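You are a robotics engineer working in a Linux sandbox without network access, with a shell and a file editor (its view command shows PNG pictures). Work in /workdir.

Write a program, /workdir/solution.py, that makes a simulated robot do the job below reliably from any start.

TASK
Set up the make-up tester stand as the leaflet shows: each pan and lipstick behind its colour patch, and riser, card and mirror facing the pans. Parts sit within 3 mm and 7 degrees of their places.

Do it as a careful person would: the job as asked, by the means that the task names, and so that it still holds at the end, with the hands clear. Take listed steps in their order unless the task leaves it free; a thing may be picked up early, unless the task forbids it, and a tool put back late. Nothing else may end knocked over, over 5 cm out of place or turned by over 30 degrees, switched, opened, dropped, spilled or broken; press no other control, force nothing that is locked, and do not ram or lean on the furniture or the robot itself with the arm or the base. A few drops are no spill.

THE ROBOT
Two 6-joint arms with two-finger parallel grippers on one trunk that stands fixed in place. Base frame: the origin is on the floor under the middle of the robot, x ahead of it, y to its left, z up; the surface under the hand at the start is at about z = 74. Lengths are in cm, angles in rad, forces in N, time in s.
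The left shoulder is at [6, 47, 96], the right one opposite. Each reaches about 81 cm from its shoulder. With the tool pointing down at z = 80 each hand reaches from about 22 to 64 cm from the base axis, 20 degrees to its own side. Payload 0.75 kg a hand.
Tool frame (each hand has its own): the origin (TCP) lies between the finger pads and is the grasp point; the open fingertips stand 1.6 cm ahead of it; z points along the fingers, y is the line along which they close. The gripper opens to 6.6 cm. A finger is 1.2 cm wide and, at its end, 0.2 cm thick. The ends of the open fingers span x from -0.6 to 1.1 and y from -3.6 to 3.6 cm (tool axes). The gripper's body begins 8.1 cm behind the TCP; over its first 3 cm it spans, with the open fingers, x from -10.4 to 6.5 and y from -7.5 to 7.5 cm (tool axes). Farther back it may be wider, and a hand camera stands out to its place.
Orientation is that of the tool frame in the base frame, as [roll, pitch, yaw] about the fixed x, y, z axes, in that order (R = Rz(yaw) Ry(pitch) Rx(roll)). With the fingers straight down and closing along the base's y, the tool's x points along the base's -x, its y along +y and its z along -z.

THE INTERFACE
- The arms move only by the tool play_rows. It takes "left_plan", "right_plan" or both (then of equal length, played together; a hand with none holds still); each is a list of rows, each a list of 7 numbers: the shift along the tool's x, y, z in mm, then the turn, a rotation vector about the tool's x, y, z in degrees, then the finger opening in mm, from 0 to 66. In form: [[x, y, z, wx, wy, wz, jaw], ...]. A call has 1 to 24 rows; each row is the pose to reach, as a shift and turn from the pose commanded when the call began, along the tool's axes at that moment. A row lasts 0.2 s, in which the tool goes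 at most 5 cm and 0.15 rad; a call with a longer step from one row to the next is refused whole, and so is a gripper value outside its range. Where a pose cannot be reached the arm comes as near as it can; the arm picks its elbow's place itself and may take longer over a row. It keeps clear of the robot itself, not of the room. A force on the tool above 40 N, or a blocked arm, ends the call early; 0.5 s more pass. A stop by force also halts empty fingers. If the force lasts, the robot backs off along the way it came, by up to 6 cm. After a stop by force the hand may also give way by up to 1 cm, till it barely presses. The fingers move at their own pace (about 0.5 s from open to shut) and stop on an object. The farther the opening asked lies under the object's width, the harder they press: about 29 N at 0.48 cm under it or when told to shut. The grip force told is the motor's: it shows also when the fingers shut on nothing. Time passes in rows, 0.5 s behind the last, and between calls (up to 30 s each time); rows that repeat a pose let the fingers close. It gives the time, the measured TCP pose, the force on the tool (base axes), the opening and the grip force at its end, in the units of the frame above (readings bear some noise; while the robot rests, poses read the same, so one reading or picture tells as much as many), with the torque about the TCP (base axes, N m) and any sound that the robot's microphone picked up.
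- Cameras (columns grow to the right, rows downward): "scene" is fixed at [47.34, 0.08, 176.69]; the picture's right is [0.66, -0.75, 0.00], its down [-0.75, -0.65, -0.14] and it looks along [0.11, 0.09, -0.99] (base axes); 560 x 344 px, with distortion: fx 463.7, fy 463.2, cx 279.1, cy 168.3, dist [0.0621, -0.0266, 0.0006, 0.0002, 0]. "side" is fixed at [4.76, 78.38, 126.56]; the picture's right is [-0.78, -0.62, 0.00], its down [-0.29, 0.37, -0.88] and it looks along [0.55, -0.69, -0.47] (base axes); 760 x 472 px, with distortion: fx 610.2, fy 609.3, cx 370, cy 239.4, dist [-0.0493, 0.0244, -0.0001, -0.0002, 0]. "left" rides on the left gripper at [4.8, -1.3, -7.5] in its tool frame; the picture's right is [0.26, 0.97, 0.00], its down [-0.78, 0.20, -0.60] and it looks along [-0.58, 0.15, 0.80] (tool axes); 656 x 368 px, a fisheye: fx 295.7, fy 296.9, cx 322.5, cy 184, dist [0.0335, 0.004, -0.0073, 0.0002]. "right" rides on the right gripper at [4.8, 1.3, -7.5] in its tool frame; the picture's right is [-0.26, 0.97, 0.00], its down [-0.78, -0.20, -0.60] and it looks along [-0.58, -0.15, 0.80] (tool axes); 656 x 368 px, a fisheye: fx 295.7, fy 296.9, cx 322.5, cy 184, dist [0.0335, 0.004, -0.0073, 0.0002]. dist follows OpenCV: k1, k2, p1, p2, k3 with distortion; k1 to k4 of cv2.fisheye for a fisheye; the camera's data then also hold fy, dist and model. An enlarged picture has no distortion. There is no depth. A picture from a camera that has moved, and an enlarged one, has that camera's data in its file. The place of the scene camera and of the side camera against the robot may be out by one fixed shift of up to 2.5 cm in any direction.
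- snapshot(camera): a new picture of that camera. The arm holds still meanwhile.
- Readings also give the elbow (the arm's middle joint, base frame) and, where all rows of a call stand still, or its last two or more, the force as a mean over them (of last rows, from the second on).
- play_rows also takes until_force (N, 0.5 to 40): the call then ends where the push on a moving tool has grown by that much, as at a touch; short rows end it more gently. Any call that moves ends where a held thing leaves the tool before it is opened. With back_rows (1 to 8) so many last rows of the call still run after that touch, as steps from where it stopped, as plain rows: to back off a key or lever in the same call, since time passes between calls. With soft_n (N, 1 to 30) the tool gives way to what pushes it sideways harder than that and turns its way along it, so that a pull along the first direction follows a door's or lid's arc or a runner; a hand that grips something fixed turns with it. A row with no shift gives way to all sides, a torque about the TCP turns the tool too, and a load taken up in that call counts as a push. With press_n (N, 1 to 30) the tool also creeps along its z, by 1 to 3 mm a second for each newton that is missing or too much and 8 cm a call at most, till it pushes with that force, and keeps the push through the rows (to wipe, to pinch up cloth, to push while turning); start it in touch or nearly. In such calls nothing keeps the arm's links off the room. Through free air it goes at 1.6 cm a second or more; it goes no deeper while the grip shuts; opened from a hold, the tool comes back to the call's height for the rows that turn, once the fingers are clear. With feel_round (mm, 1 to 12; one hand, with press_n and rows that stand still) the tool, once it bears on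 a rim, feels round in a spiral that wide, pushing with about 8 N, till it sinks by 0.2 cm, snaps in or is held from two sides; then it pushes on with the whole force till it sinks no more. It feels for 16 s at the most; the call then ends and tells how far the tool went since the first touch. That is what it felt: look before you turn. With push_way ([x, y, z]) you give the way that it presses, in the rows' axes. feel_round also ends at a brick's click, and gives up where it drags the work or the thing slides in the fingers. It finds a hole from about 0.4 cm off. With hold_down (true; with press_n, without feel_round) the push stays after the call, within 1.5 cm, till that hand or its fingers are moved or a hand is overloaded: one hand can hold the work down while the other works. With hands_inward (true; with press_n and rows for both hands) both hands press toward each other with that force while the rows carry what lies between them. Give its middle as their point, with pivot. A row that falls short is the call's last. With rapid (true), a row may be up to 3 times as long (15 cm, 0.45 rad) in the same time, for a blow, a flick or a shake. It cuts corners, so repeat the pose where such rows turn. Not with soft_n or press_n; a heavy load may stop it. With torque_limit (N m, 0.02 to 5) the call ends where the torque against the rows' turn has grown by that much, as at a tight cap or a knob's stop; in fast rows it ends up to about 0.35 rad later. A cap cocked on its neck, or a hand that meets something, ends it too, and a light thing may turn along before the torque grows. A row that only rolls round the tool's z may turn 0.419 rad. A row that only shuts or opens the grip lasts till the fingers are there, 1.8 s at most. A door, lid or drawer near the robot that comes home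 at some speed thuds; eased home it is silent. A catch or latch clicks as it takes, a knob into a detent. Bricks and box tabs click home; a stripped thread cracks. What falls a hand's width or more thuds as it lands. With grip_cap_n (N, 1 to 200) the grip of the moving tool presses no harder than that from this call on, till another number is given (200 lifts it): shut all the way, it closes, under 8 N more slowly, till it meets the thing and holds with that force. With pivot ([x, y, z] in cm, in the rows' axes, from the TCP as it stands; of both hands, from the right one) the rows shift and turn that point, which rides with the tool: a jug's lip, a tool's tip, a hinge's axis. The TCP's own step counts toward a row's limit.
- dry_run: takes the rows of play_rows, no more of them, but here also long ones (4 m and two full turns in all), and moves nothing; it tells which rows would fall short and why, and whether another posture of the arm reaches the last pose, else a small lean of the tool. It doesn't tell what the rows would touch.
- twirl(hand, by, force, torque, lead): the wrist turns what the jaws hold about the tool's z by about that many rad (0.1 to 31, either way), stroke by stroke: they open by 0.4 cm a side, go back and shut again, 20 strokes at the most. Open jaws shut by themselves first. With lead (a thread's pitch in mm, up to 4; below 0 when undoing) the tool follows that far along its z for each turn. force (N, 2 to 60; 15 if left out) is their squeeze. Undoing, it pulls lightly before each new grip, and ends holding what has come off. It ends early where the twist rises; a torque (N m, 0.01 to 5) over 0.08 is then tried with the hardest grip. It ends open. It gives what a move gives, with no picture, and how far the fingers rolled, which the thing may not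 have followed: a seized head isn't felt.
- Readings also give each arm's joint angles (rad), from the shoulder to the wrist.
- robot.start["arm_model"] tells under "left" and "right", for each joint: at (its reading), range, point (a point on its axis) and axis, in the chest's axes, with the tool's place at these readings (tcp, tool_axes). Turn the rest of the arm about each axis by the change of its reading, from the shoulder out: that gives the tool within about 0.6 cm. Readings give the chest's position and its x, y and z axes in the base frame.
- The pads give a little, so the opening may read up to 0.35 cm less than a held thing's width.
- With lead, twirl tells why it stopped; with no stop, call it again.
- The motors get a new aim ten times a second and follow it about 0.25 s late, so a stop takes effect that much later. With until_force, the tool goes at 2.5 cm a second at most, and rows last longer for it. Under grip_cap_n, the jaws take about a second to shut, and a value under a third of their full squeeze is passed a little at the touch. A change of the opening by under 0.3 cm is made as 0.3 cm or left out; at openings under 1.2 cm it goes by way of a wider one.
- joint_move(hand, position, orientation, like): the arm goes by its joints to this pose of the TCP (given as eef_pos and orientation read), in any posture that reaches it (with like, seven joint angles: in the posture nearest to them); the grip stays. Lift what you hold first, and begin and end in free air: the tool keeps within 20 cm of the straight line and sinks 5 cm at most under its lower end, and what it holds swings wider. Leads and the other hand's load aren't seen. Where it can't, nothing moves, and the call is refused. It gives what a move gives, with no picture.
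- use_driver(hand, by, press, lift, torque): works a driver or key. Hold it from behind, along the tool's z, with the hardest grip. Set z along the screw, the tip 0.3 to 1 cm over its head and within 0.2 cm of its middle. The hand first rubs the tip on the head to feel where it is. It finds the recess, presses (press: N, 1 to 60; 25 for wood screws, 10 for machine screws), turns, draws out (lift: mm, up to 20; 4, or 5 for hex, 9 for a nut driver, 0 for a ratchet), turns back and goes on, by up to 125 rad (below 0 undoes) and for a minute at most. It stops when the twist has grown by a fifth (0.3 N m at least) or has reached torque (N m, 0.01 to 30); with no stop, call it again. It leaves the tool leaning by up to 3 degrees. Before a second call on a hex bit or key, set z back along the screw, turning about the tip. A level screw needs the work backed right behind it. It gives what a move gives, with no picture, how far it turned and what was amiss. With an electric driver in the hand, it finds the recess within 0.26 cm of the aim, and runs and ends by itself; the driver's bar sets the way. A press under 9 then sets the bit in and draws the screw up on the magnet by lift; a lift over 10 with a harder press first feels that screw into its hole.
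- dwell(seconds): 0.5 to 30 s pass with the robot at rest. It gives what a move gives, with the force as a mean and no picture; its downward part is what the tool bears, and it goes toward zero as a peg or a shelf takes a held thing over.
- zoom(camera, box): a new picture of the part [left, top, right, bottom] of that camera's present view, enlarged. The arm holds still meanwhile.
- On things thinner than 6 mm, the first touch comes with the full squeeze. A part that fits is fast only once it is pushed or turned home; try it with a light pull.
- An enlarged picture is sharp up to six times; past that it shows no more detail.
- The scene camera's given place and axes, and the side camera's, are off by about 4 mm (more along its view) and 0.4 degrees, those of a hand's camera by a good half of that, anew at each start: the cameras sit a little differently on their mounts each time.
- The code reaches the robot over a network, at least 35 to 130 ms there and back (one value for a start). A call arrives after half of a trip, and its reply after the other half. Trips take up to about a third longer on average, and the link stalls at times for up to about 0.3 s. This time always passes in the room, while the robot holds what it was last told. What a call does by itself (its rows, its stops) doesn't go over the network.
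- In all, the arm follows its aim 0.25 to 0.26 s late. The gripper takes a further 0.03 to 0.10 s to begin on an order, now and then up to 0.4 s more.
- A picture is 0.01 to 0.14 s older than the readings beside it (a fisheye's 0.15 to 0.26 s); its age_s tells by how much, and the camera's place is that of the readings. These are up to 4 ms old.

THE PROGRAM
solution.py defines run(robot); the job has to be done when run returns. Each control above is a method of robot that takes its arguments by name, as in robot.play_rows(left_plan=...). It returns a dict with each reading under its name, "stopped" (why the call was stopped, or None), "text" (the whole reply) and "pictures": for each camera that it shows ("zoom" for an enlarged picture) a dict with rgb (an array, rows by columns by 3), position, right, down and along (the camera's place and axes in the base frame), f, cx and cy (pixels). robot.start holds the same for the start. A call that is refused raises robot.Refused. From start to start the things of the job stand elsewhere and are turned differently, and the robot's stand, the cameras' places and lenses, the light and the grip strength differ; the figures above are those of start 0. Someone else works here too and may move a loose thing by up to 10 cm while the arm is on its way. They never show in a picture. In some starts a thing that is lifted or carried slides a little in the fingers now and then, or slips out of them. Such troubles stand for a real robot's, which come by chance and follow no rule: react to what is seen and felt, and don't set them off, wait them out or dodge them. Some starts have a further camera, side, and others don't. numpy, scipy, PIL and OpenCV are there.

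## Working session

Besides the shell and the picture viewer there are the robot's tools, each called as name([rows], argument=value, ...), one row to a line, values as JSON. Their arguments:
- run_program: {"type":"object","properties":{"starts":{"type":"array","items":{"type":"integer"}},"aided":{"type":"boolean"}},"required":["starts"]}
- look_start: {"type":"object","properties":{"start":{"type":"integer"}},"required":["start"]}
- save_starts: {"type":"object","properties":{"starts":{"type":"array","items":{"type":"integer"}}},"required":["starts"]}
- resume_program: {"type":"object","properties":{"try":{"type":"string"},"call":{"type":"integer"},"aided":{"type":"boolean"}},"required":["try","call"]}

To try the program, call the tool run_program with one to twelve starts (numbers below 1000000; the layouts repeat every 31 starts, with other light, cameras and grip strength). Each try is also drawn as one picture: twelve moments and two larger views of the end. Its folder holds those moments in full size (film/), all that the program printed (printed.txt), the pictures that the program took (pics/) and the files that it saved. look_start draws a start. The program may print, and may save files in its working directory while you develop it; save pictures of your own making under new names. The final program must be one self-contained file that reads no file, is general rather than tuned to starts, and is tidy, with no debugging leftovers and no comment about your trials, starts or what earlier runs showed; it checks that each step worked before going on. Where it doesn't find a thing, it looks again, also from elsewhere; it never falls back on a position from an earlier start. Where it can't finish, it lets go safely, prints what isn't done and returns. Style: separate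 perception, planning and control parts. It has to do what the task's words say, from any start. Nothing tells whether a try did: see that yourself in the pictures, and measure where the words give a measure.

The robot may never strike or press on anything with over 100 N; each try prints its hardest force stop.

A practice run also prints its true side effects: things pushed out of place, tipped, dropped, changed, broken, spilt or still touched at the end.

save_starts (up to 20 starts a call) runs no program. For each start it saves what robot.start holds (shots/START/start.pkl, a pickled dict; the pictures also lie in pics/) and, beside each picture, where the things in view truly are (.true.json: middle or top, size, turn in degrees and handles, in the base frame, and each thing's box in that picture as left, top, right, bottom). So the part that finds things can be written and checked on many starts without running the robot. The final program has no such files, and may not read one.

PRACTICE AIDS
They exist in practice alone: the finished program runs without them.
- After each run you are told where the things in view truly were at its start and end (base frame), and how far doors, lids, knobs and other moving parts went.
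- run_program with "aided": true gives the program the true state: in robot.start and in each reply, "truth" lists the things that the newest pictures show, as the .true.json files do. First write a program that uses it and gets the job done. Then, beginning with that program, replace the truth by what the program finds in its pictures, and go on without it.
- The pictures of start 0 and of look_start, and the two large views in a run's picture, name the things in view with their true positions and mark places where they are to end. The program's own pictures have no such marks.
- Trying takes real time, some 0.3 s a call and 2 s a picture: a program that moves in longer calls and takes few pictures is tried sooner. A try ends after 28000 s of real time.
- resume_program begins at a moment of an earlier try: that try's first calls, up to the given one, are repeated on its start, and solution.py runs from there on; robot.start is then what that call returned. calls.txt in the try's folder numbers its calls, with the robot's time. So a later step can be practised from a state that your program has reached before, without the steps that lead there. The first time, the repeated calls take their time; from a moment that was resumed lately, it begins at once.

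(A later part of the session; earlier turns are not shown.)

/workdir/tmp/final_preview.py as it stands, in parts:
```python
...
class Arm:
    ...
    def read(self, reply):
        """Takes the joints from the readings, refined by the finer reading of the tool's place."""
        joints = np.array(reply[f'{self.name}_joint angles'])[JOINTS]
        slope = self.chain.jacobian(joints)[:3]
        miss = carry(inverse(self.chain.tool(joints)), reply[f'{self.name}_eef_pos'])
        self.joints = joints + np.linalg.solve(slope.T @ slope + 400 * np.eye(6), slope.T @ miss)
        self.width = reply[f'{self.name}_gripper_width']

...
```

```bash
cd /workdir && sed -n 1880,2448p tmp/final_preview.py
```

```text
def eased(count):
    share = np.arange(1, count + 1) / count
    return share - 0.6 * np.sin(2 * np.pi * share) / (2 * np.pi)


class Arm:
    """One arm with its hand and camera. aim is the posture whose pose was commanded last."""

    def __init__(self, robot, name):
        self.robot, self.name = robot, name
        self.chain = Chain(robot.start['arm_model'][name], robot.start['chest position'])
        self.read(robot.start)
        self.calibration, self.band = Calibration(self.chain, self.joints), DeadBand(self.chain)
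        self.aim, self.ways, self.jaw = self.joints, np.zeros(6), WIDEST
        self.load, self.grasp, self.anchored = None, None, False
        self.mount = mount_from_fingers(self.zoom(WIDE_BOX), self.chain.tool(self.joints), round(self.width, 1))

    def read(self, reply):
        """Takes the joints from the readings, refined by the finer reading of the tool's place."""
        joints = np.array(reply[f'{self.name}_joint angles'])[JOINTS]
        slope = self.chain.jacobian(joints)[:3]
        miss = carry(inverse(self.chain.tool(joints)), reply[f'{self.name}_eef_pos'])
        self.joints = joints + np.linalg.solve(slope.T @ slope + 400 * np.eye(6), slope.T @ miss)
        self.width = reply[f'{self.name}_gripper_width']

    @property
    def pose(self):
        return self.calibration.frames(self.joints)[1]

    def bodies(self, loaded=True):
        """The forearm, the hand and, if loaded, what it holds."""
        forearm, tool = self.calibration.frames(self.joints)
        fingers = finger_shape(round(self.grasp.width if self.load else self.width, 1))
        bodies = [(FOREARM, forearm), (palm_shape(self.chain.side), tool), (fingers, tool)]
        return [*bodies, (self.load.shape, self.load.pose)] if self.load and loaded else bodies

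    def zoom(self, box):
        return self.robot.zoom(camera=self.name, box=box)['pictures']['zoom']

    def view(self, points=None):
        """A new view from the hand's camera: a wide one, or one of these points."""
        self.calibration.move_to(self.joints)
        camera = self.pose @ self.mount
        plain = self.robot.start['pictures'][self.name]
        view = View(self.zoom(WIDE_BOX if points is None else box_around(plain, carry(inverse(camera), points))))
        view.pose = camera
        return view

    def play(self, aims, **options):
        """Commands these postures in turn."""
        postures, last = [], self.aim
        for aim in aims:
            step = six_of(inverse(self.chain.tool(last)) @ self.chain.tool(aim))
            postures += list(np.linspace(last, aim, int(max(length(step[:3]) / 4.3, length(step[3:]) / 0.13)) + 2)[1:])
            last = aim
        for first in range(0, len(postures), 24):
            batch, back = postures[first:first + 24], inverse(self.chain.tool(self.aim))
            steps = [six_of(back @ self.chain.tool(aim)) for aim in batch]
            rows = [np.r_[10 * step[:3], np.degrees(step[3:]), 10 * self.jaw].round(4).tolist() for step in steps]
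            reply = self.robot.play_rows(**{f'{self.name}_plan': rows}, **options)
            self.read(reply)
            self.aim = batch[-1]
            if reply['stopped']:
                self.aim, self.ways = self.joints, np.zeros(6)
                self.band.blur(2)
            if self.load and self.jaw == 0 and self.width < 0.4 * self.grasp.width:
                part = self.load
                part.lose()
                self.let_go(self.grasp.opening)
                raise Trouble(f'the {part.name} slipped out of the fingers')
            if reply['stopped']:
                raise Trouble(f"the {self.name} arm was stopped: {reply['stopped']}")

    def follow(self, path, trust):
        """Leads the joints along a path of postures and tells whether the tool ended within trust of its goal.

        Such a miss is put down to the joints, and learnt from; a greater one means that the hand bears on something.
        """
        start, last, ways, aims = self.joints, self.joints, np.zeros(6), []
        for posture in path:
            moving = np.abs(posture - last) > STILL
            ways = np.where(moving, np.sign(posture - last), ways)
            if not aims and (ways != self.ways).any():
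                aims.append(last + self.band.lead(last, 0.9 * ways))
            last = np.where(moving, posture, last)
            aims.append(last + self.band.lead(last, ways))
        self.ways = ways
        self.band.blur(length(last - start))
        self.play(aims + aims[-1:])
        free = length((self.chain.tool(last) - self.chain.tool(self.joints))[:3, 3]) < trust
        if free:
            self.band.learn(self.joints, ways, last - self.joints)
        return free

    def sweep(self, corners):
        """Goes through these postures at an even pace, starting and ending gently."""
        corners = np.array([self.joints, *corners])
        marks = np.cumsum([0, *(self.chain.travel(*pair) + 1e-3 for pair in zip(corners, corners[1:]))])
        at = marks[-1] * eased(int(marks[-1] / 2.5) + 3)
        if not self.follow(np.column_stack([np.interp(at, marks, column) for column in corners.T]), 3.2):
            self.follow([self.joints], 0)
            raise Trouble(f'the {self.name} arm met something')

    def glide(self, poses, pace=1.2, trust=2.0):
        """Takes the tool through these poses in straight lines, by about pace a row."""
        path = []
        for start, end in zip([self.pose, *poses], poses):
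            step = six_of(inverse(start) @ end)
            count = int((length(step[:3]) + 12 * length(step[3:])) / pace) + 2
            path += [self.calibration.solve(between(start, end, share)) for share in eased(count)]
        return self.follow(path, trust)

    def straight(self, pose, pace=1.2, trust=2.0):
        return self.glide([pose], pace, trust)

    def home_in(self, pose, within, tries=3, trust=2.0):
        """Takes the tool to pose and corrects till the readings have it within this distance, on the level."""
        for _ in range(tries):
            if not self.straight(pose, trust=trust):
                raise Trouble(f'the {self.name} hand met something')
            if length((carry(self.pose, FINGERTIP) - carry(pose, FINGERTIP)) * (1, 1, 0.4)) < within:
                break

    def set_jaw(self, opening, **options):
        self.jaw = min(opening, WIDEST)
        self.play([self.aim] * 3, **options)

    def clear_view(self):
        """Opens empty fingers wide, out of the camera's way."""
        if self.load is None and self.jaw < WIDEST:
            self.set_jaw(WIDEST)

    def let_go(self, opening, back=STANDOFF):
        """Opens the fingers and draws them back."""
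        self.load = None
        self.set_jaw(opening)
        self.straight(self.pose @ shifted(z=-back))


# ---------------------------------------------------------------------------
# The job
# ---------------------------------------------------------------------------

# Places on the table to look at, each with the slant of the look.
LOOKOUTS = [(51, 36, 35), (48, -8, 36), (58, -14, 40), (40, 14, 40), (56, -22, 42), (42, 36, 35), (40, -6, 35),
            (60, 38, 35), (62, -4, 30), (50, -18, 20), (48, 44, 20), (52, 2, 20), (36, 28, 20), (64, -22, 25)]
ABOVE_MOUTH, ENTERED = 0.35, 0.29
ATTEMPTS, JAMS, ROUNDS = 10, 3, 3


class Job:
    def __init__(self, robot):
        self.robot, self.scene = robot, Scene()
        self.arms = [Arm(robot, name) for name in ('left', 'right')]

    @property
    def middle(self):
        """The base's place or, till that is known, the middle of the work area."""
        return (*WORK_AREA.mean(0)[:2], TABLE_Z) if self.scene.base.pose is None else self.scene.base.place

    def other(self, arm):
        return self.arms[arm is self.arms[0]]

    def nearest(self, part):
        return sorted(self.arms, key=lambda arm: length(part.place - arm.chain.shoulder))

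    def arm_bodies(self, loaded=True):
        return [body for arm in self.arms for body in arm.bodies(loaded)]

    def obstacles(self, arm):
        return Obstacles(room_bodies(self.scene) + self.other(arm).bodies())

    def travel(self, arm, tool):
        goal = np.clip(arm.calibration.solve(tool), *arm.chain.limits.T)
        arm.sweep(route(arm, goal, self.obstacles(arm)))

    def park(self, arm, part=None, pose=None):
        """Takes the arm aside, to where its camera can watch the base or a part at pose; a wide part, full in the face."""
        tool = fronting(arm, pose, self.obstacles(arm)) if part in (self.scene.card, self.scene.riser) else None
        if tool is None:
            tool = watching(arm, (31, -40 * arm.chain.side, 108), np.add(pose[:3, 3] if part else self.middle, (0, 0, 4)))
        if length(six_of(inverse(arm.pose) @ tool) * (1, 1, 1, 40, 40, 40)) > 4:
            self.travel(arm, tool)
        if part:
            arm.clear_view()

    def visit(self, arm, place, distance, slant):
        """Takes the arm to where its camera looks down at a place on the table, with the other arm out of the way."""
        self.park(self.other(arm))
        self.travel(arm, viewing(arm, (*place[:2], TABLE_Z), distance, slant))
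        arm.clear_view()

    def take_in(self, view, arm, searches):
        """Brings all that is known up to date with a view; gives the fit of each thing that was expected in it."""
        fits = align(view, arm, self.scene, self.other(arm).bodies(), searches)
        review(view, self.scene, fits, riders_of(arm))
        search_all(view, self.scene, riders_of(arm))
        return fits

    def look(self, arm, points=None, searches=NEAR):
        view = arm.view(points)
        return view, self.take_in(view, arm, searches)

    def look_at(self, arm, place, slant):
        """Goes to see a place on the table from some way off."""
        self.visit(arm, place, 36, slant)
        view, fits = self.look(arm, searches=FAR)
        for part in self.scene.parts:
            if part in self.scene.standing() and (part.root not in fits or fits[part.root].good):
                check_front([view], self.scene, part, self.arm_bodies())

    def look_on_base(self, arm, points=None):
        """A view that is calibrated on the base, as a list; it is empty if the base does not show."""
        known = self.scene.base.pose
        for again in (True, False):
            view, fits = self.look(arm, points, NEAR if points is None else FARTHEST)
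            if locked(fits, self.scene):
                return [view]
            if again and not anchor(view if points is None else arm.view(), arm, self.scene):
                arm.calibration.distrust()
            if self.scene.base.pose is not known:
                raise Trouble('the base has been moved')
        return []

    def look_twice(self, arm, part):
        """Views of a part on or over the base: from the hand that is at it and, enlarged, from the other one."""
        around = np.array(list(itertools.product((-7, 7), (-7, 7), (-3, 12 if part is self.scene.card else 7)))) + part.place
        return self.look_on_base(arm) + self.look_on_base(self.other(arm), around)

    def look_at_load(self, arm, seat=None):
        """Finds the part in the arm's fingers; over the base, with the other hand's camera too."""
        part, over_base = arm.load, seat and seat.host and seat.host.root is self.scene.base
        views = self.look_twice(arm, part) if over_base else [self.look(arm)[0]]
        if not views:
            self.park(arm)
            self.find_base(self.other(arm))
            raise Trouble('the base did not show')
        held = centred(part.pose, arm.pose, arm.grasp)
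        part.put(held, arm)
        fit = fit_part(views, part, play_in_fingers(part), [*self.scene.bodies(), *arm.bodies(loaded=False)])
        if fit.share > 0.3:
            part.put(fit.pose, arm)
        if over_base:
            part.front_evidence = 0.0
            check_front(views, self.scene, part, self.arm_bodies(loaded=False))
        if length(vector_of(inverse(held) @ part.pose)) > 2:
            arm.grasp = Hold.of(arm).grasp
            raise Trouble(f'the {part.name} is held back to front')

    def survey(self):
        """Finds the base, calibrates both arms on it and finds all other things."""
        scene = self.scene
        for arm in self.arms:
            arm.sweep([arm.chain.solve(shifted(20, -58 * arm.chain.side, 102) @ turned('y', 180))])
        plain = self.robot.start['pictures']['scene']
        box = box_around(plain, carry(inverse(camera_pose(plain)), np.clip(WORK_AREA, (36, -10, 0), (74, 44, 200))))
        view = View(self.robot.zoom(camera='scene', box=box)['pictures']['zoom'])
        play = moved_spread(spread(z=1.5, rx=0.3, ry=0.3), inverse(view.pose) @ shifted(*WORK_AREA.mean(0)))
        for thing in (scene.base, scene.leaflet):
            if fit := search(view, scene, thing, camera_spread=play if thing is scene.base else None):
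                scene.settle(thing, fit.pose)
        for arm in self.arms:
            self.find_base(arm)
        self.find_missing()

    def find_base(self, arm):
        """Goes to see the whole base, from several places if need be, and calibrates the arm on it."""
        for slant in (22, 10, 35) if arm.name == 'left' else (48, 55, 42):
            self.travel(arm, viewing(arm, self.middle, 34, slant))
            view = arm.view()
            if anchor(view, arm, self.scene):
                self.take_in(view, arm, NEAR)
                self.park(arm)
                return
        raise Trouble('the base was not found')

    def find_missing(self):
        """Looks at one place of the table after the other till all things are found, first where some were lost."""
        scene = self.scene
        near = [(*thing.place[:2], slant) for slant in (35, 20) for thing in scene.missing if thing.place is not None]
        for x, y, slant in near + LOOKOUTS:
            if all(thing.sought for thing in scene.missing):
                return
            self.look_at(self.arms[int(y < 5)], (x, y), slant)
        for thing in scene.missing:
            thing.sought = True
            for part in scene.load(thing):
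                part.lose()

    def find_front(self, part):
        """Looks at a part with a print from several places till it is clear which way it faces."""
        for slant, arm in zip((42, 42, 30, 52), self.nearest(part) * 2):
            if part.shape.marks and part.pose is not None and part.front_evidence < 0.3:
                self.look_at(arm, part.place, slant)

    def locate(self, arm, part, doubt):
        """Looks at a part that the arm is about to take."""
        holder, known = part.parent if part.parent in self.arms else None, part.pose
        loose = part if part.root is self.scene.base else part.root
        loose.doubt = max(loose.doubt, doubt)
        view, fits = self.look(arm)
        others = [*self.scene.bodies([part]), *arm.bodies()]
        if holder:
            fits[part] = fit_part([view], part, spread(doubt, doubt, doubt, 1.5, 1.5, 1.5), [*others, *holder.bodies(loaded=False)])
        elif part.parent is None and part.pose is not None and part in fits and fits[part].share < 0.7 and part.period == 90:
            fits[part] = fit_part([view], part, level_spread(part.pose, 0.15, 9), others, enough=0.7)
        if part not in fits or not fits[part].good or part.pose is None:
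            if holder is None and part.pose is not None:
                loose.lose()
                search_all(view, self.scene, riders_of(arm))
            raise Trouble(f'the {part.name} is not where it was')
        if holder is None and length(vector_of(inverse(known) @ part.pose)) > 0.25:
            raise Trouble(f'the {part.name} is not turned as it was')

    def take(self, arm, part, grasp):
        """Goes to the part and shuts the fingers on it."""
        part.failed.add((arm, grasp))
        arm.jaw = min(grasp.opening + 1, WIDEST)
        for _ in range(3):
            self.travel(arm, part.pose @ grasp.entry @ shifted(z=-STANDOFF))
            self.locate(arm, part, 0.6)
            if length((inverse(arm.pose) @ part.pose @ grasp.entry)[:2, 3]) < 0.7:
                break
        try:
            arm.jaw = grasp.opening
            arm.home_in(part.pose @ grasp.entry @ shifted(z=-1.3 - 1.2 * bool(grasp.lean)), 0.3, 2)
            self.locate(arm, part, 0.3)
            arm.home_in(part.pose @ grasp.entry, 0.13, trust=0.8)
            pose = part.pose @ grasp.tipping
            if grasp.lean:
                arm.straight(pose @ grasp.pose, 0.6, 0.8)
            arm.set_jaw(0)
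            if arm.width < 0.1 and part.stand and part.parent:  # they shut just short of a thin part
                pose = shifted(*0.6 * arm.pose[:3, 2]) @ pose
                arm.set_jaw(grasp.opening)
                arm.straight(arm.pose @ shifted(z=0.6))
                arm.set_jaw(0)
            if not grasp.fits(arm.width):
                raise Trouble(f'the fingers missed the {part.name}')
        except Trouble:
            arm.let_go(grasp.opening)
            if part.strayed and part.parent is None:
                part.lose()
            raise
        part.failed.remove((arm, grasp))
        part.put(centred(pose, arm.pose, grasp), arm)
        arm.load, arm.grasp = part, grasp

    def pick(self, part, stop):
        self.park(self.other(stop.arm))
        part.offset = stop.seat.offset
        self.take(stop.arm, part, stop.grasp)
        stop.arm.straight(Seat(None, part.pose, stop.seat.depth).raised(stop.seat.depth + HOVER) @ inverse(part.offset))

    def hand_over(self, part, meeting):
        giver, taker = meeting.give.arm, meeting.take.arm
        self.park(taker)
        self.travel(giver, meeting.pose @ inverse(part.offset))
        if part is self.scene.card:
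            self.park(taker, part, part.pose)
            self.locate(taker, part, 0.8)
        else:
            self.look_at_load(giver)
        part.offset = part.offset @ meeting.turn
        self.take(taker, part, meeting.take.grasp)
        giver.let_go(giver.grasp.width + 2, STANDOFF + 2)
        self.park(giver)

    def line_up(self, arm, part, seat):
        """Brings the held part just over the seat, in steps from above so that the joints keep their way."""
        for _ in range(3):
            for height in (1.1, 0.7, ABOVE_MOUTH)[not seat.depth:]:
                arm.straight(seat.raised(seat.depth + height) @ inverse(part.offset))
            if not seat.depth:
                return
            self.look_at_load(arm, seat)
            miss = inverse(seat.pose) @ part.pose
            if length(miss[:2, 3]) < 0.16 and length(vector_of(miss)) < 0.035:
                return
            arm.straight(seat.raised(seat.depth + 1.5) @ inverse(part.offset))

    def press(self, arm, part, seat, poses):
        """Leads the held part through these poses; gives how far it then is beside the seat and above it."""
        arm.glide([pose @ inverse(part.offset) for pose in poses], 0.3, trust=0)
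        miss = (inverse(seat.pose) @ part.pose if seat.depth else part.pose - seat.pose)[:3, 3]
        return miss[:2], miss[2]

    def enter(self, arm, part, seat, via):
        """Lowers the part by way of via into the seat's mouth; where it bears on the rim, slides it about with a light touch."""
        aside, entered = np.zeros(2), seat.raised(max(seat.depth - 0.55, -0.12))
        place, height = self.press(arm, part, seat, [*via, entered])
        toward = unit(carry(inverse(seat.pose), arm.chain.shoulder)[:2])
        for wanted in ([0.05 * toward, *(circle(0.2, 5) @ [toward, toward[::-1] * (-1, 1)])] if seat.depth else ()):
            if height < seat.depth - ENTERED:
                break
            aside = aside + wanted - place
            aside = wanted + (aside - wanted) / max(length(aside - wanted) / 0.3, 1)
            place, height = self.press(arm, part, seat, [entered @ shifted(*aside)])
        return place, height

    def insert(self, part, stop):
        """Lines the held part up with its seat and lowers it there. Tells whether it went in."""
        arm, seat = stop.arm, stop.seat
        mouth, via = corner_first(stop) if part is self.scene.card else (seat, [])
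        self.line_up(arm, part, mouth)
        place, height = self.enter(arm, part, mouth, [mouth.raised(seat.depth + 0.1)])
        if via and height < seat.depth - ENTERED:
            place, height = self.enter(arm, part, seat, [pose @ shifted(y=0.6 * place[1]) for pose in via])
        if seat.depth > 0.6 and height < seat.depth - ENTERED:
            place, height = self.press(arm, part, seat, [seat.raised(-0.15) @ shifted(*0.6 * place)])
        sunk = height < np.clip(0.45 * seat.depth, 0.25, 0.5) + seat.slant / 40
        return sunk and (not (part.stand and seat.depth) or self.is_in(arm, part, seat))

    def set_down(self, part, stop):
        """Brings the held part to the seat and lets go of it there."""
        arm, seat = stop.arm, stop.seat
        self.park(self.other(arm))
        self.travel(arm, seat.raised(seat.depth + HOVER) @ inverse(part.offset))
        if seat.depth and (part.stand or part is self.scene.riser):
            self.park(self.other(arm), part, seat.pose)
        self.look_at_load(arm, seat)
        slide = part.offset @ stop.grasp.pose
        if length(vector_of(slide)) > 0.15 or length(carry(slide, FINGERTIP) - FINGERTIP) > 0.6:
            raise Trouble(f'the {part.name} has slid in the fingers')
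        try:
            for _ in range(4):
                if self.insert(part, stop):
                    break
                arm.straight(shifted(z=seat.depth + 1.5 - (part.pose - seat.pose)[2, 3]) @ arm.pose)
                self.look_at_load(arm, seat)
            else:
                part.failed.add((arm, arm.grasp))
                part.jams += 1
                if seat.host is self.scene.riser:
                    check_seat(self.look_twice(arm, seat.host), self.scene, seat.host, self.arm_bodies())
                raise Trouble(f'the {part.name} did not go in')
        except Trouble:
            if arm.load and part.pose[2, 3] < seat.pose[2, 3] + seat.depth + HOVER:
                arm.straight(shifted(z=seat.depth + HOVER) @ arm.pose)
            raise
        upright = min(part.turns, key=lambda turn: length(vector_of(inverse(part.home.pose @ turn) @ seat.pose)))
        part.seated = part.home.turned(upright) if seat.host is part.home.host else None
        part.put(seat.pose, seat.host)
        arm.let_go(stop.opening)
        if stop.grasp.righting is not None:
            part.lose()
        if part.done:
            check_seat(self.look_twice(arm, part), self.scene, part, self.arm_bodies())

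    def is_in(self, arm, part, seat):
        """Looks whether the held part is in its hole."""
        self.look_at_load(arm, seat)
        miss = inverse(seat.pose) @ part.pose
        return miss[2, 3] < 0.5 * seat.depth and lean_of(miss) < 5

    def inspect(self):
        """Looks at the whole stand with both hands and checks every part on it."""
        base, views = self.scene.base, []
        for arm, slant in zip(self.arms, (25, 48)):
            self.visit(arm, base.place, 32, slant)
            views += self.look_on_base(arm, carry(base.pose, base.shape.points + (0, 0, 3)))
            self.park(arm)
        for part in self.scene.parts:
            check_seat(views, self.scene, part, [])

    def shed(self, arm):
        """Puts what the arm holds back into its stand or, failing that, down on the table."""
        part = arm.load
        with self.attempt():
            if part and (stop := return_leg(self.scene, arm)):
                self.set_down(part, stop)
        if arm.load is None:
            return
        tool = shedding(self.scene, arm)
        if tool is not None:
            self.park(self.other(arm))
            self.travel(arm, shifted(z=HOVER) @ tool)
            arm.straight(tool, trust=0)
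        part.lose()
        arm.let_go(arm.grasp.width + RELEASE_ROOM)

    def empty_hands(self, keep=None):
        for arm in self.arms:
            if arm.load not in (None, keep):
                self.shed(arm)

    def next_leg(self, part):
        """What to move next for the sake of a part, which may be a neighbour in its way, and the steps of that."""
        cost, steps = plan(self.scene, part, self.arms)
        if steps:
            return part, steps
        if part.parent not in self.arms:
            neighbour, steps = clearing_leg(self.scene, part, self.arms)
            if steps:
                return neighbour, steps
            self.look_at(self.nearest(part)[0], part.place, 35)
        elif not part.failed:
            if part.stand and (steps := relay_leg(self.scene, part, self.arms)):
                return part, steps
            self.shed(part.parent)
        part.failed.clear()
        raise Trouble(f'no way was found for the {part.name}')

    def advance(self, part):
        """Takes a part to its place, or a stage nearer to it."""
        self.empty_hands(keep=part)
        self.find_missing()
        if part.parent not in self.arms and part.pose is not None:
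            self.find_front(part)
        if part.pose is None or part.home.host.pose is None:
            raise Trouble(f'the {part.name} or its place was not found')
        moved, steps = self.next_leg(part)
        if isinstance(steps[0], Stop):
            self.pick(moved, steps[0])
        for meeting in steps[2:]:
            self.hand_over(moved, meeting)
        if isinstance(steps[1], Stop):
            self.set_down(moved, steps[1])

    def install(self, part):
        """Tries several times to get a part to its place."""
        part.root.sought = False
        for _ in range(ATTEMPTS):
            if part.done or part.jams >= JAMS or part.home.host in self.scene.parts and not part.home.host.done:
                return
            with self.attempt():
                self.advance(part)

    @contextlib.contextmanager
    def attempt(self):
        """Reports a step that does not work out, and goes on after it."""
        try:
            yield
        except (Trouble, self.robot.Refused) as trouble:
            print(f'Trouble: {trouble}.')

    def assemble(self):
        """Goes through the leaflet, and again for what is not in place after that."""
        for _ in range(ROUNDS):
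            with self.attempt():
                if not all(arm.anchored for arm in self.arms):
                    self.survey()
                for part in self.scene.parts:
                    self.install(part)
                self.empty_hands()
                self.inspect()
                if all(part.done for part in self.scene.parts):
                    return
        for arm in self.arms:
            with self.attempt():
                self.shed(arm)
                self.park(arm)


def centred(pose, tool, grasp):
    """Where a part at pose comes to lie when the fingers shut on it: their faces bring its own in line."""
    held = inverse(tool) @ pose
    meant = inverse(grasp.pose)
    point = carry(grasp.pose, FINGERTIP)
    error = vector_of(held[:3, :3] @ meant[:3, :3].T) * (0, 1, 0)
    rotation = rotation_of(error) @ meant[:3, :3]
    return tool @ rigid(rotation, carry(held, point) * (1, 0, 1) - rotation @ point)


def run(robot):
    job = Job(robot)
    job.assemble()
    undone = [part.name for part in job.scene.parts if not part.done]
    print(f"Not in place: {', '.join(undone)}." if undone else 'All parts are in place.')
```

```bash
cd /workdir && cp -r src tmp/src_ctx14a && python3 -m pyflakes tmp/final_preview.py 2>&1 | head; for f in src/p*.py; do awk -v f=$(basename $f) 'length($0)>120 && $0 !~ /# dev$/ {print f":"NR":"length($0)": "$0}' $f; done; grep -n "# dev" src/*.py; cat tmp/ed.py; cat tmp/full.py
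```

```text
python3.13: No module named pyflakes
p10_geometry.py:171:122:         solids = [self.solids[index] for index in random.choice(len(self.solids), count, p=self.areas / self.areas.sum())]
p20_parts.py:15:121:     return block('white', width, depth, high - 0.02, high, at), block('shade', width, depth, low, high - 0.02, at, False)
p20_parts.py:52:123:                  [Mark(colour, 'white', outline, shifted(0, -0.155, 0.4) @ turned('x', 90)) for colour, outline in prints])
p25_things.py:148:121:     """By its front and back, high up and toward an end where it is cramped; if it has toppled, by its top and bottom."""
p25_things.py:159:137:     return low_grasps(2.3, 1.86, (*range(-40, 61, 5), 70, 80, 90), 25) + low_grasps(4.7, 1.47, range(0, 71, 10), 25, range(0, 90, 15), 4)
p25_things.py:164:126:                for x in (-4.5, -2.5, 0, 2.5, 4.5) for z in (11.5, 9.0) for heading in (0, 180) for tilt in range(-90, 91, 15)]
p25_things.py:242:129:         brushes = [Part('big brush', big_brush_shape(), 18, brush_grasps(1.2), Seat(base, shifted(*BIG_TUBE_AT, PLATE_TOP), 2.6),
p25_things.py:244:134:                    Part('slim brush', slim_brush_shape(), 18, brush_grasps(0.76), Seat(base, shifted(*SMALL_TUBE_AT, PLATE_TOP), 2.6),
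p25_things.py:261:121:             if other.parent is None and other.shape.radius < SMALL and clash(thing.shape, pose, other.shape, other.pose):
p25_things.py:265:121:         thing.doubt, thing.credit = 0.6 * (thing is not self.base), math.inf if thing in (self.base, self.leaflet) else 0
p25_things.py:286:128:         return [thing for thing in self.things if thing not in without and thing.pose is not None and thing.root.parent is None]
p30_vision.py:5:134: NEAR, FAR, FARTHEST = (14, 8, 4, 3), (24, 14, 8, 4, 3), (40, 24, 14, 8, 4, 3)  # how many pixels off an edge is sought, round by round
p30_vision.py:42:122:     table = (green ** 2 > 1.25 * red * blue) & (green > 1.15 * red) & (green > 35) & (np.abs(green - blue) < 0.25 * green)
p30_vision.py:60:127:     return [*np.clip(pixels.min(0), 0, size - 40).astype(int).tolist(), *np.clip(pixels.max(0), 40, size).astype(int).tolist()]
p30_vision.py:198:132:     """Whether the picture has at pose the colour of a sister of the part. Where a glint may pale it, only more vivid ones count."""
p30_vision.py:267:123:     """A shape's pose, free within spread (its own axes) on the fit that carries it, and how well the pictures bear it out.
p30_vision.py:306:132:     seen, share, shown, fill, area = np.array([(fit.seen, fit.share, fit.shown, fit.fill, fit.shape.areas.sum()) for fit in fits]).T
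p30_vision.py:333:123:     camera, origins, state = views[0].pose, [inverse(ground(fit)) @ fit.pose for fit in fits], np.zeros(bounds[-1]) + start
p30_vision.py:345:121:                 slope = np.column_stack([normal, -(normal * seen[:, :2]).sum(1) / seen[:, 2]]) * view.focal / seen[:, 2:]
p30_vision.py:346:121:                 slope, jacobian, link = np.hstack([slope, np.cross(seen, slope)]), np.zeros((len(seen), len(state))), fit
p30_vision.py:353:124:                 trust = weight * telling ** (2 * (search > 6)) / (1 + (miss / tolerance) ** 2) ** 2 / (1.2 * tolerance) ** 2
p30_vision.py:356:122:                 matches[fit].extend(zip((weight > 0.2) & (np.abs(miss) < 1.6), telling, np.abs(outline.ways[:, 0]) < 0.5))
p35_survey.py:18:122:     free = view.shows(view.pixels(ring)) & (cast(eye, unit(ring - eye), [(shape, pose), *others])[0] > length(ring - eye))
p35_survey.py:23:126:     """The poses on the table, in the attitude rest, at which the picture best shows the shape's colours with table around."""
p35_survey.py:53:124:                       * (0.3 + (bare * facing).sum(1) / facing.sum(1)) * (1 - (spill * rim).sum(1) / (rim.sum(1) + 1)) ** 2)
p35_survey.py:58:127:         poses.append((scores[turn, place] * promise(view, shape, frame @ rest, carry(frame, ring), others) ** 2, frame @ rest))
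p35_survey.py:83:133:     """Steps to the poses that a fit is apt to confuse: slid along or reversed for a long shape, turned a little for a square one."""
p35_survey.py:85:128:         return [shifted(x=slide * shape.radius) @ turned('z', yaw) for slide in np.linspace(-0.45, 0.45, 7) for yaw in (0, 180)]
p35_survey.py:116:122:         found = by_merit([*found, *(tried(pose) for rest in thing.rests for pose in guesses(view, shape, *rest, hiding))])
p35_survey.py:125:123:                 or stands_free(view, fit, [TABLE, *hiding]) and not any(clash(shape, fit.pose, *body) for body in rivals)):
p38_look.py:26:128:     """Finds the base in the arm's view and calibrates the arm on it; if the arm is calibrated, the base may have been moved."""
p38_look.py:31:121:     if base.pose is None or arm.anchored and length(six_of(inverse(base.pose) @ fit.pose) * (1, 1, 1, 20, 20, 20)) > 3.5:
p38_look.py:60:138:         steps, covariance = fit_shapes([view], list(fits.values()), [TABLE, *others], riders_of(arm), latitude * camera_play(arm), widths)
p38_look.py:72:125:             pose = (thing.parent.pose @ inverse(fit.carrier.pose) if thing.parent else view.pose @ inverse(found)) @ fit.pose
p38_look.py:91:125:             if absent or thing.credit < 0 or any(fits[one].slid for one in scene.parts if one.root is thing and one in fits):
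p38_look.py:107:125:         part.front_evidence += match(view, part.shape, part.pose, around) - match(view, part.shape, part.pose @ flip, around)
p40_kinematics.py:36:121:         wrist = self.shoulder + self.upper * waist @ about_y(joints[1] + self.crook)[:, 2] + self.forearm * forearm[:, 2]
p50_planning.py:13:136:     return [TABLE, TRUNK, *wall, *((thing.shape, thing.seated.pose if thing.done else thing.pose) for thing in scene.standing(without))]
p50_planning.py:57:125:         entry, holding = (seat.pose @ grasp.entry, seat.turned(grasp.tipping)) if picking else (seat.pose @ grasp.pose, seat)
p50_planning.py:84:124:     """For each (arm, grasp) of hands that reaches the seat, its stops: one for each way in which the part may lie there."""
p50_planning.py:89:123:     return {hand: near for hand, options in every.items() if (near := [stop for stop in options if stop.strain < BLOCKED])}
p50_planning.py:93:127:     """The cost and the steps of the cheapest of options, which lists (fixed cost, steps); BLOCKED and None if none is free."""
p50_planning.py:123:131:     spots = [spot for spot in np.mgrid[24:84:2.5, -36:60:2.5].reshape(2, -1).T if (table[:, :2] @ spot + table[:, 2]).max() < -1.5]
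p50_planning.py:129:135:     legs = (resting_leg(scene, part, rest, picks, places, obstacles) for rest, _ in part.rests if not (part.stand and rest is UPRIGHT))
p50_planning.py:166:125:     """A pose of the tool in which its load, as it hangs now, just touches the table where it has room to topple; or None."""
p50_planning.py:176:122:         if strain(arm, [tool, shifted(z=HOVER) @ tool]) + obstacles.hand_cost(arm, tool, arm.grasp.width + RELEASE_ROOM) \
p50_planning.py:197:130:                                   for shape in (finger_shape(round(staying.grasp.width, 1)), palm_shape(staying.arm.chain.side))])
p50_planning.py:210:128:     poses = [standing(*MEETING_AT[:2], yaw, MEETING_AT[2]) @ turned('x', nod) @ turned('y', sway) @ shifted(*-part.shape.middle)
p50_planning.py:216:121:         return np.array([strain(arm, [tool, tool @ shifted(z=-STANDOFF - 2)]) + 0.1 * abs(arm.calibration.solve(tool)[3])
p50_planning.py:232:124:     held, hands = {(hold.arm, hold.grasp): [hold]}, [(arm, grasp) for arm, grasp in hands_for(part, arms) if not grasp.lean]
p50_planning.py:239:122:     """If a neighbour leaves no room to pick the part up: that neighbour, and the steps that put it aside on the table."""
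p50_planning.py:241:124:         return bool(free_stops(stops(hands_for(part, arms), part, part.seat, True, Obstacles(room_bodies(scene, without)))))
p50_planning.py:247:127:             picks, places = (stops(hands, other, seat, seat is not other.home, obstacles) for seat in (other.seat, other.home))
p50_planning.py:253:122:     """The next steps for a part: a pick or a hold, a place, and maybe a meeting between them. None if there is no way."""
p50_planning.py:277:122:         tipped, end = turned_about((6 * side, 0, 0), 'y', 6 * side), seat.pose @ shifted(0.3 * side, 0, seat.depth - 0.65)
p50_planning.py:303:131:         corners = [arm.joints, aside(arm.joints, rise, back), aside(goal, rise, back), goal] if rise + back else [arm.joints, goal]
p70_job.py:39:123:         """Takes the arm aside, to where its camera can watch the base or a part at pose; a wide part, full in the face."""
p70_job.py:42:122:             tool = watching(arm, (31, -40 * arm.chain.side, 108), np.add(pose[:3, 3] if part else self.middle, (0, 0, 4)))
p70_job.py:88:125:         around = np.array(list(itertools.product((-7, 7), (-7, 7), (-3, 12 if part is self.scene.card else 7)))) + part.place
p70_job.py:165:132:             fits[part] = fit_part([view], part, spread(doubt, doubt, doubt, 1.5, 1.5, 1.5), [*others, *holder.bodies(loaded=False)])
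p70_job.py:166:125:         elif part.parent is None and part.pose is not None and part in fits and fits[part].share < 0.7 and part.period == 90:
p70_job.py:254:129:         """Lowers the part by way of via into the seat's mouth; where it bears on the rim, slides it about with a light touch."""
src/p38_look.py:149:    print('   left', part.name, miss[:3, 3].round(2), np.degrees(vector_of(miss)).round(1), f'{free.share:.2f} {free.fill:.2f} / {seated.share:.2f} {seated.fill:.2f}')  # dev
src/p70_job.py:195:                print('   deeper')  # dev
src/p70_job.py:201:                print('   width', arm.width, grasp.width)  # dev
src/p70_job.py:241:            print('   miss', miss[:3, 3].round(2), np.degrees(vector_of(miss)).round(1))  # dev
src/p70_job.py:250:        print('   sunk', (inverse(seat.pose) @ poses[-1])[:3, 3].round(2), miss.round(2), np.degrees(vector_of(inverse(seat.pose) @ part.pose)).round(1))  # dev
src/p70_job.py:319:        print('   seen', miss[:3, 3].round(2), np.degrees(vector_of(miss)).round(1))  # dev
src/p70_job.py:356:        print(part.name, 'cost', round(cost, 2), steps and [(s.arm.name, round(180 - lean_of(s.grasp.pose)), s.grasp.lean, s.grasp.width) for s in steps[:2]], steps and len(steps))  # dev
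def sub(f,a,b,n=1):
    f=f if '/' in f else __import__('glob').glob(f'/workdir/src/{f}*.py')[0]
    s=open(f).read(); assert s.count(a)>=1,(f,a); open(f,'w').write(s.replace(a,b) if n==0 else s.replace(a,b,n))
import sys; sys.path.insert(0,'/workdir/tmp')
from dev import *
import traceback
def run(robot):
    out=sys.stdout; sys.stdout=open('log.txt','w',buffering=1); t0=time.time()
    robot=Spy(robot); hook(robot)
    try: sol.run(robot)
    except Exception: traceback.print_exc(file=sys.stdout)
    sys.stdout.close(); sys.stdout=out
    L=open('log.txt').read().splitlines()
    print(f'{robot.n} calls {time.time()-t0:.0f}s cpu {time.process_time():.0f}',{k:round(v) for k,v in TIMES.items()},' | '.join([l.strip()[:90] for l in L if l.startswith('Trouble')][:8]+L[-1:]))
```

```bash
cd /workdir && python3 - <<'EOF'
import ast,re,collections
s=open('tmp/final_preview.py').read()
t=ast.parse(s)
names=set()
for n in ast.walk(t):
    if isinstance(n,(ast.FunctionDef,ast.ClassDef)): names.add(n.name)
for n in t.body:
    if isinstance(n,ast.Assign):
        for x in ast.walk(n.targets[0]):
            if isinstance(x,ast.Name): names.add(x.id)
for nm in sorted(names):
    c=len(re.findall(r'\b'+nm+r'\b',s))
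    if c<2: print('unused',nm)
# attributes stored but never read
st=collections.Counter();ld=collections.Counter()
for n in ast.walk(t):
    if isinstance(n,ast.Attribute): (st if isinstance(n.ctx,ast.Store) else ld)[n.attr]+=1
print([a for a in st if not ld[a]])
# unused locals and args
for f in ast.walk(t):
    if isinstance(f,ast.FunctionDef):
        stored={n.id for n in ast.walk(f) if isinstance(n,ast.Name) and isinstance(n.ctx,ast.Store)}|{a.arg for a in f.args.args}
        loaded={n.id for n in ast.walk(f) if isinstance(n,ast.Name) and isinstance(n.ctx,ast.Load)}
        u=stored-loaded-{'_','self'}
        if u: print(f.name,u)
EOF
head -5 src/p25_things.py src/p35_survey.py src/p38_look.py src/p45_calibration.py
```

```text
unused run
[]
next_leg {'cost'}
==> src/p25_things.py <==
SMALL = 5.0  # the radius of the largest thing that may be mistaken for a piece of another
LONG = 7.5  # beyond this radius, a thing still fits its sides when it has slid along them
UPRIGHT = np.eye(4)



==> src/p35_survey.py <==
WORK_AREA = np.array([(x, y, z) for x in (24, 84) for y in (-36, 60) for z in (TABLE_Z, TABLE_Z + 8)])
PERCHES = (0.8, 1.7, 2.7, 4.2)  # heights over the table at which a dropped part may come to rest on the base


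def ring_round(footprint, count=32):

==> src/p38_look.py <==
def mount_from_fingers(picture, told_tool, opening):
    """The pose of a hand's camera in the axes of its fingers, from their outline in its picture."""
    view = View(picture)
    view.pose = inverse(told_tool) @ view.pose
    fit_shapes([view], [Fit(finger_shape(opening), np.eye(4))], camera_spread=spread(0.2, 0.2, 0.3, 0.2, 0.2, 0.2),

==> src/p45_calibration.py <==
class Calibration:
    """Where the tool truly is at given joint readings, as learnt from the hand's pictures.

    The state holds an offset for each joint, a shift of the whole arm, an offset of the tool on its wrist,
    and a further one that holds near one posture only.
```

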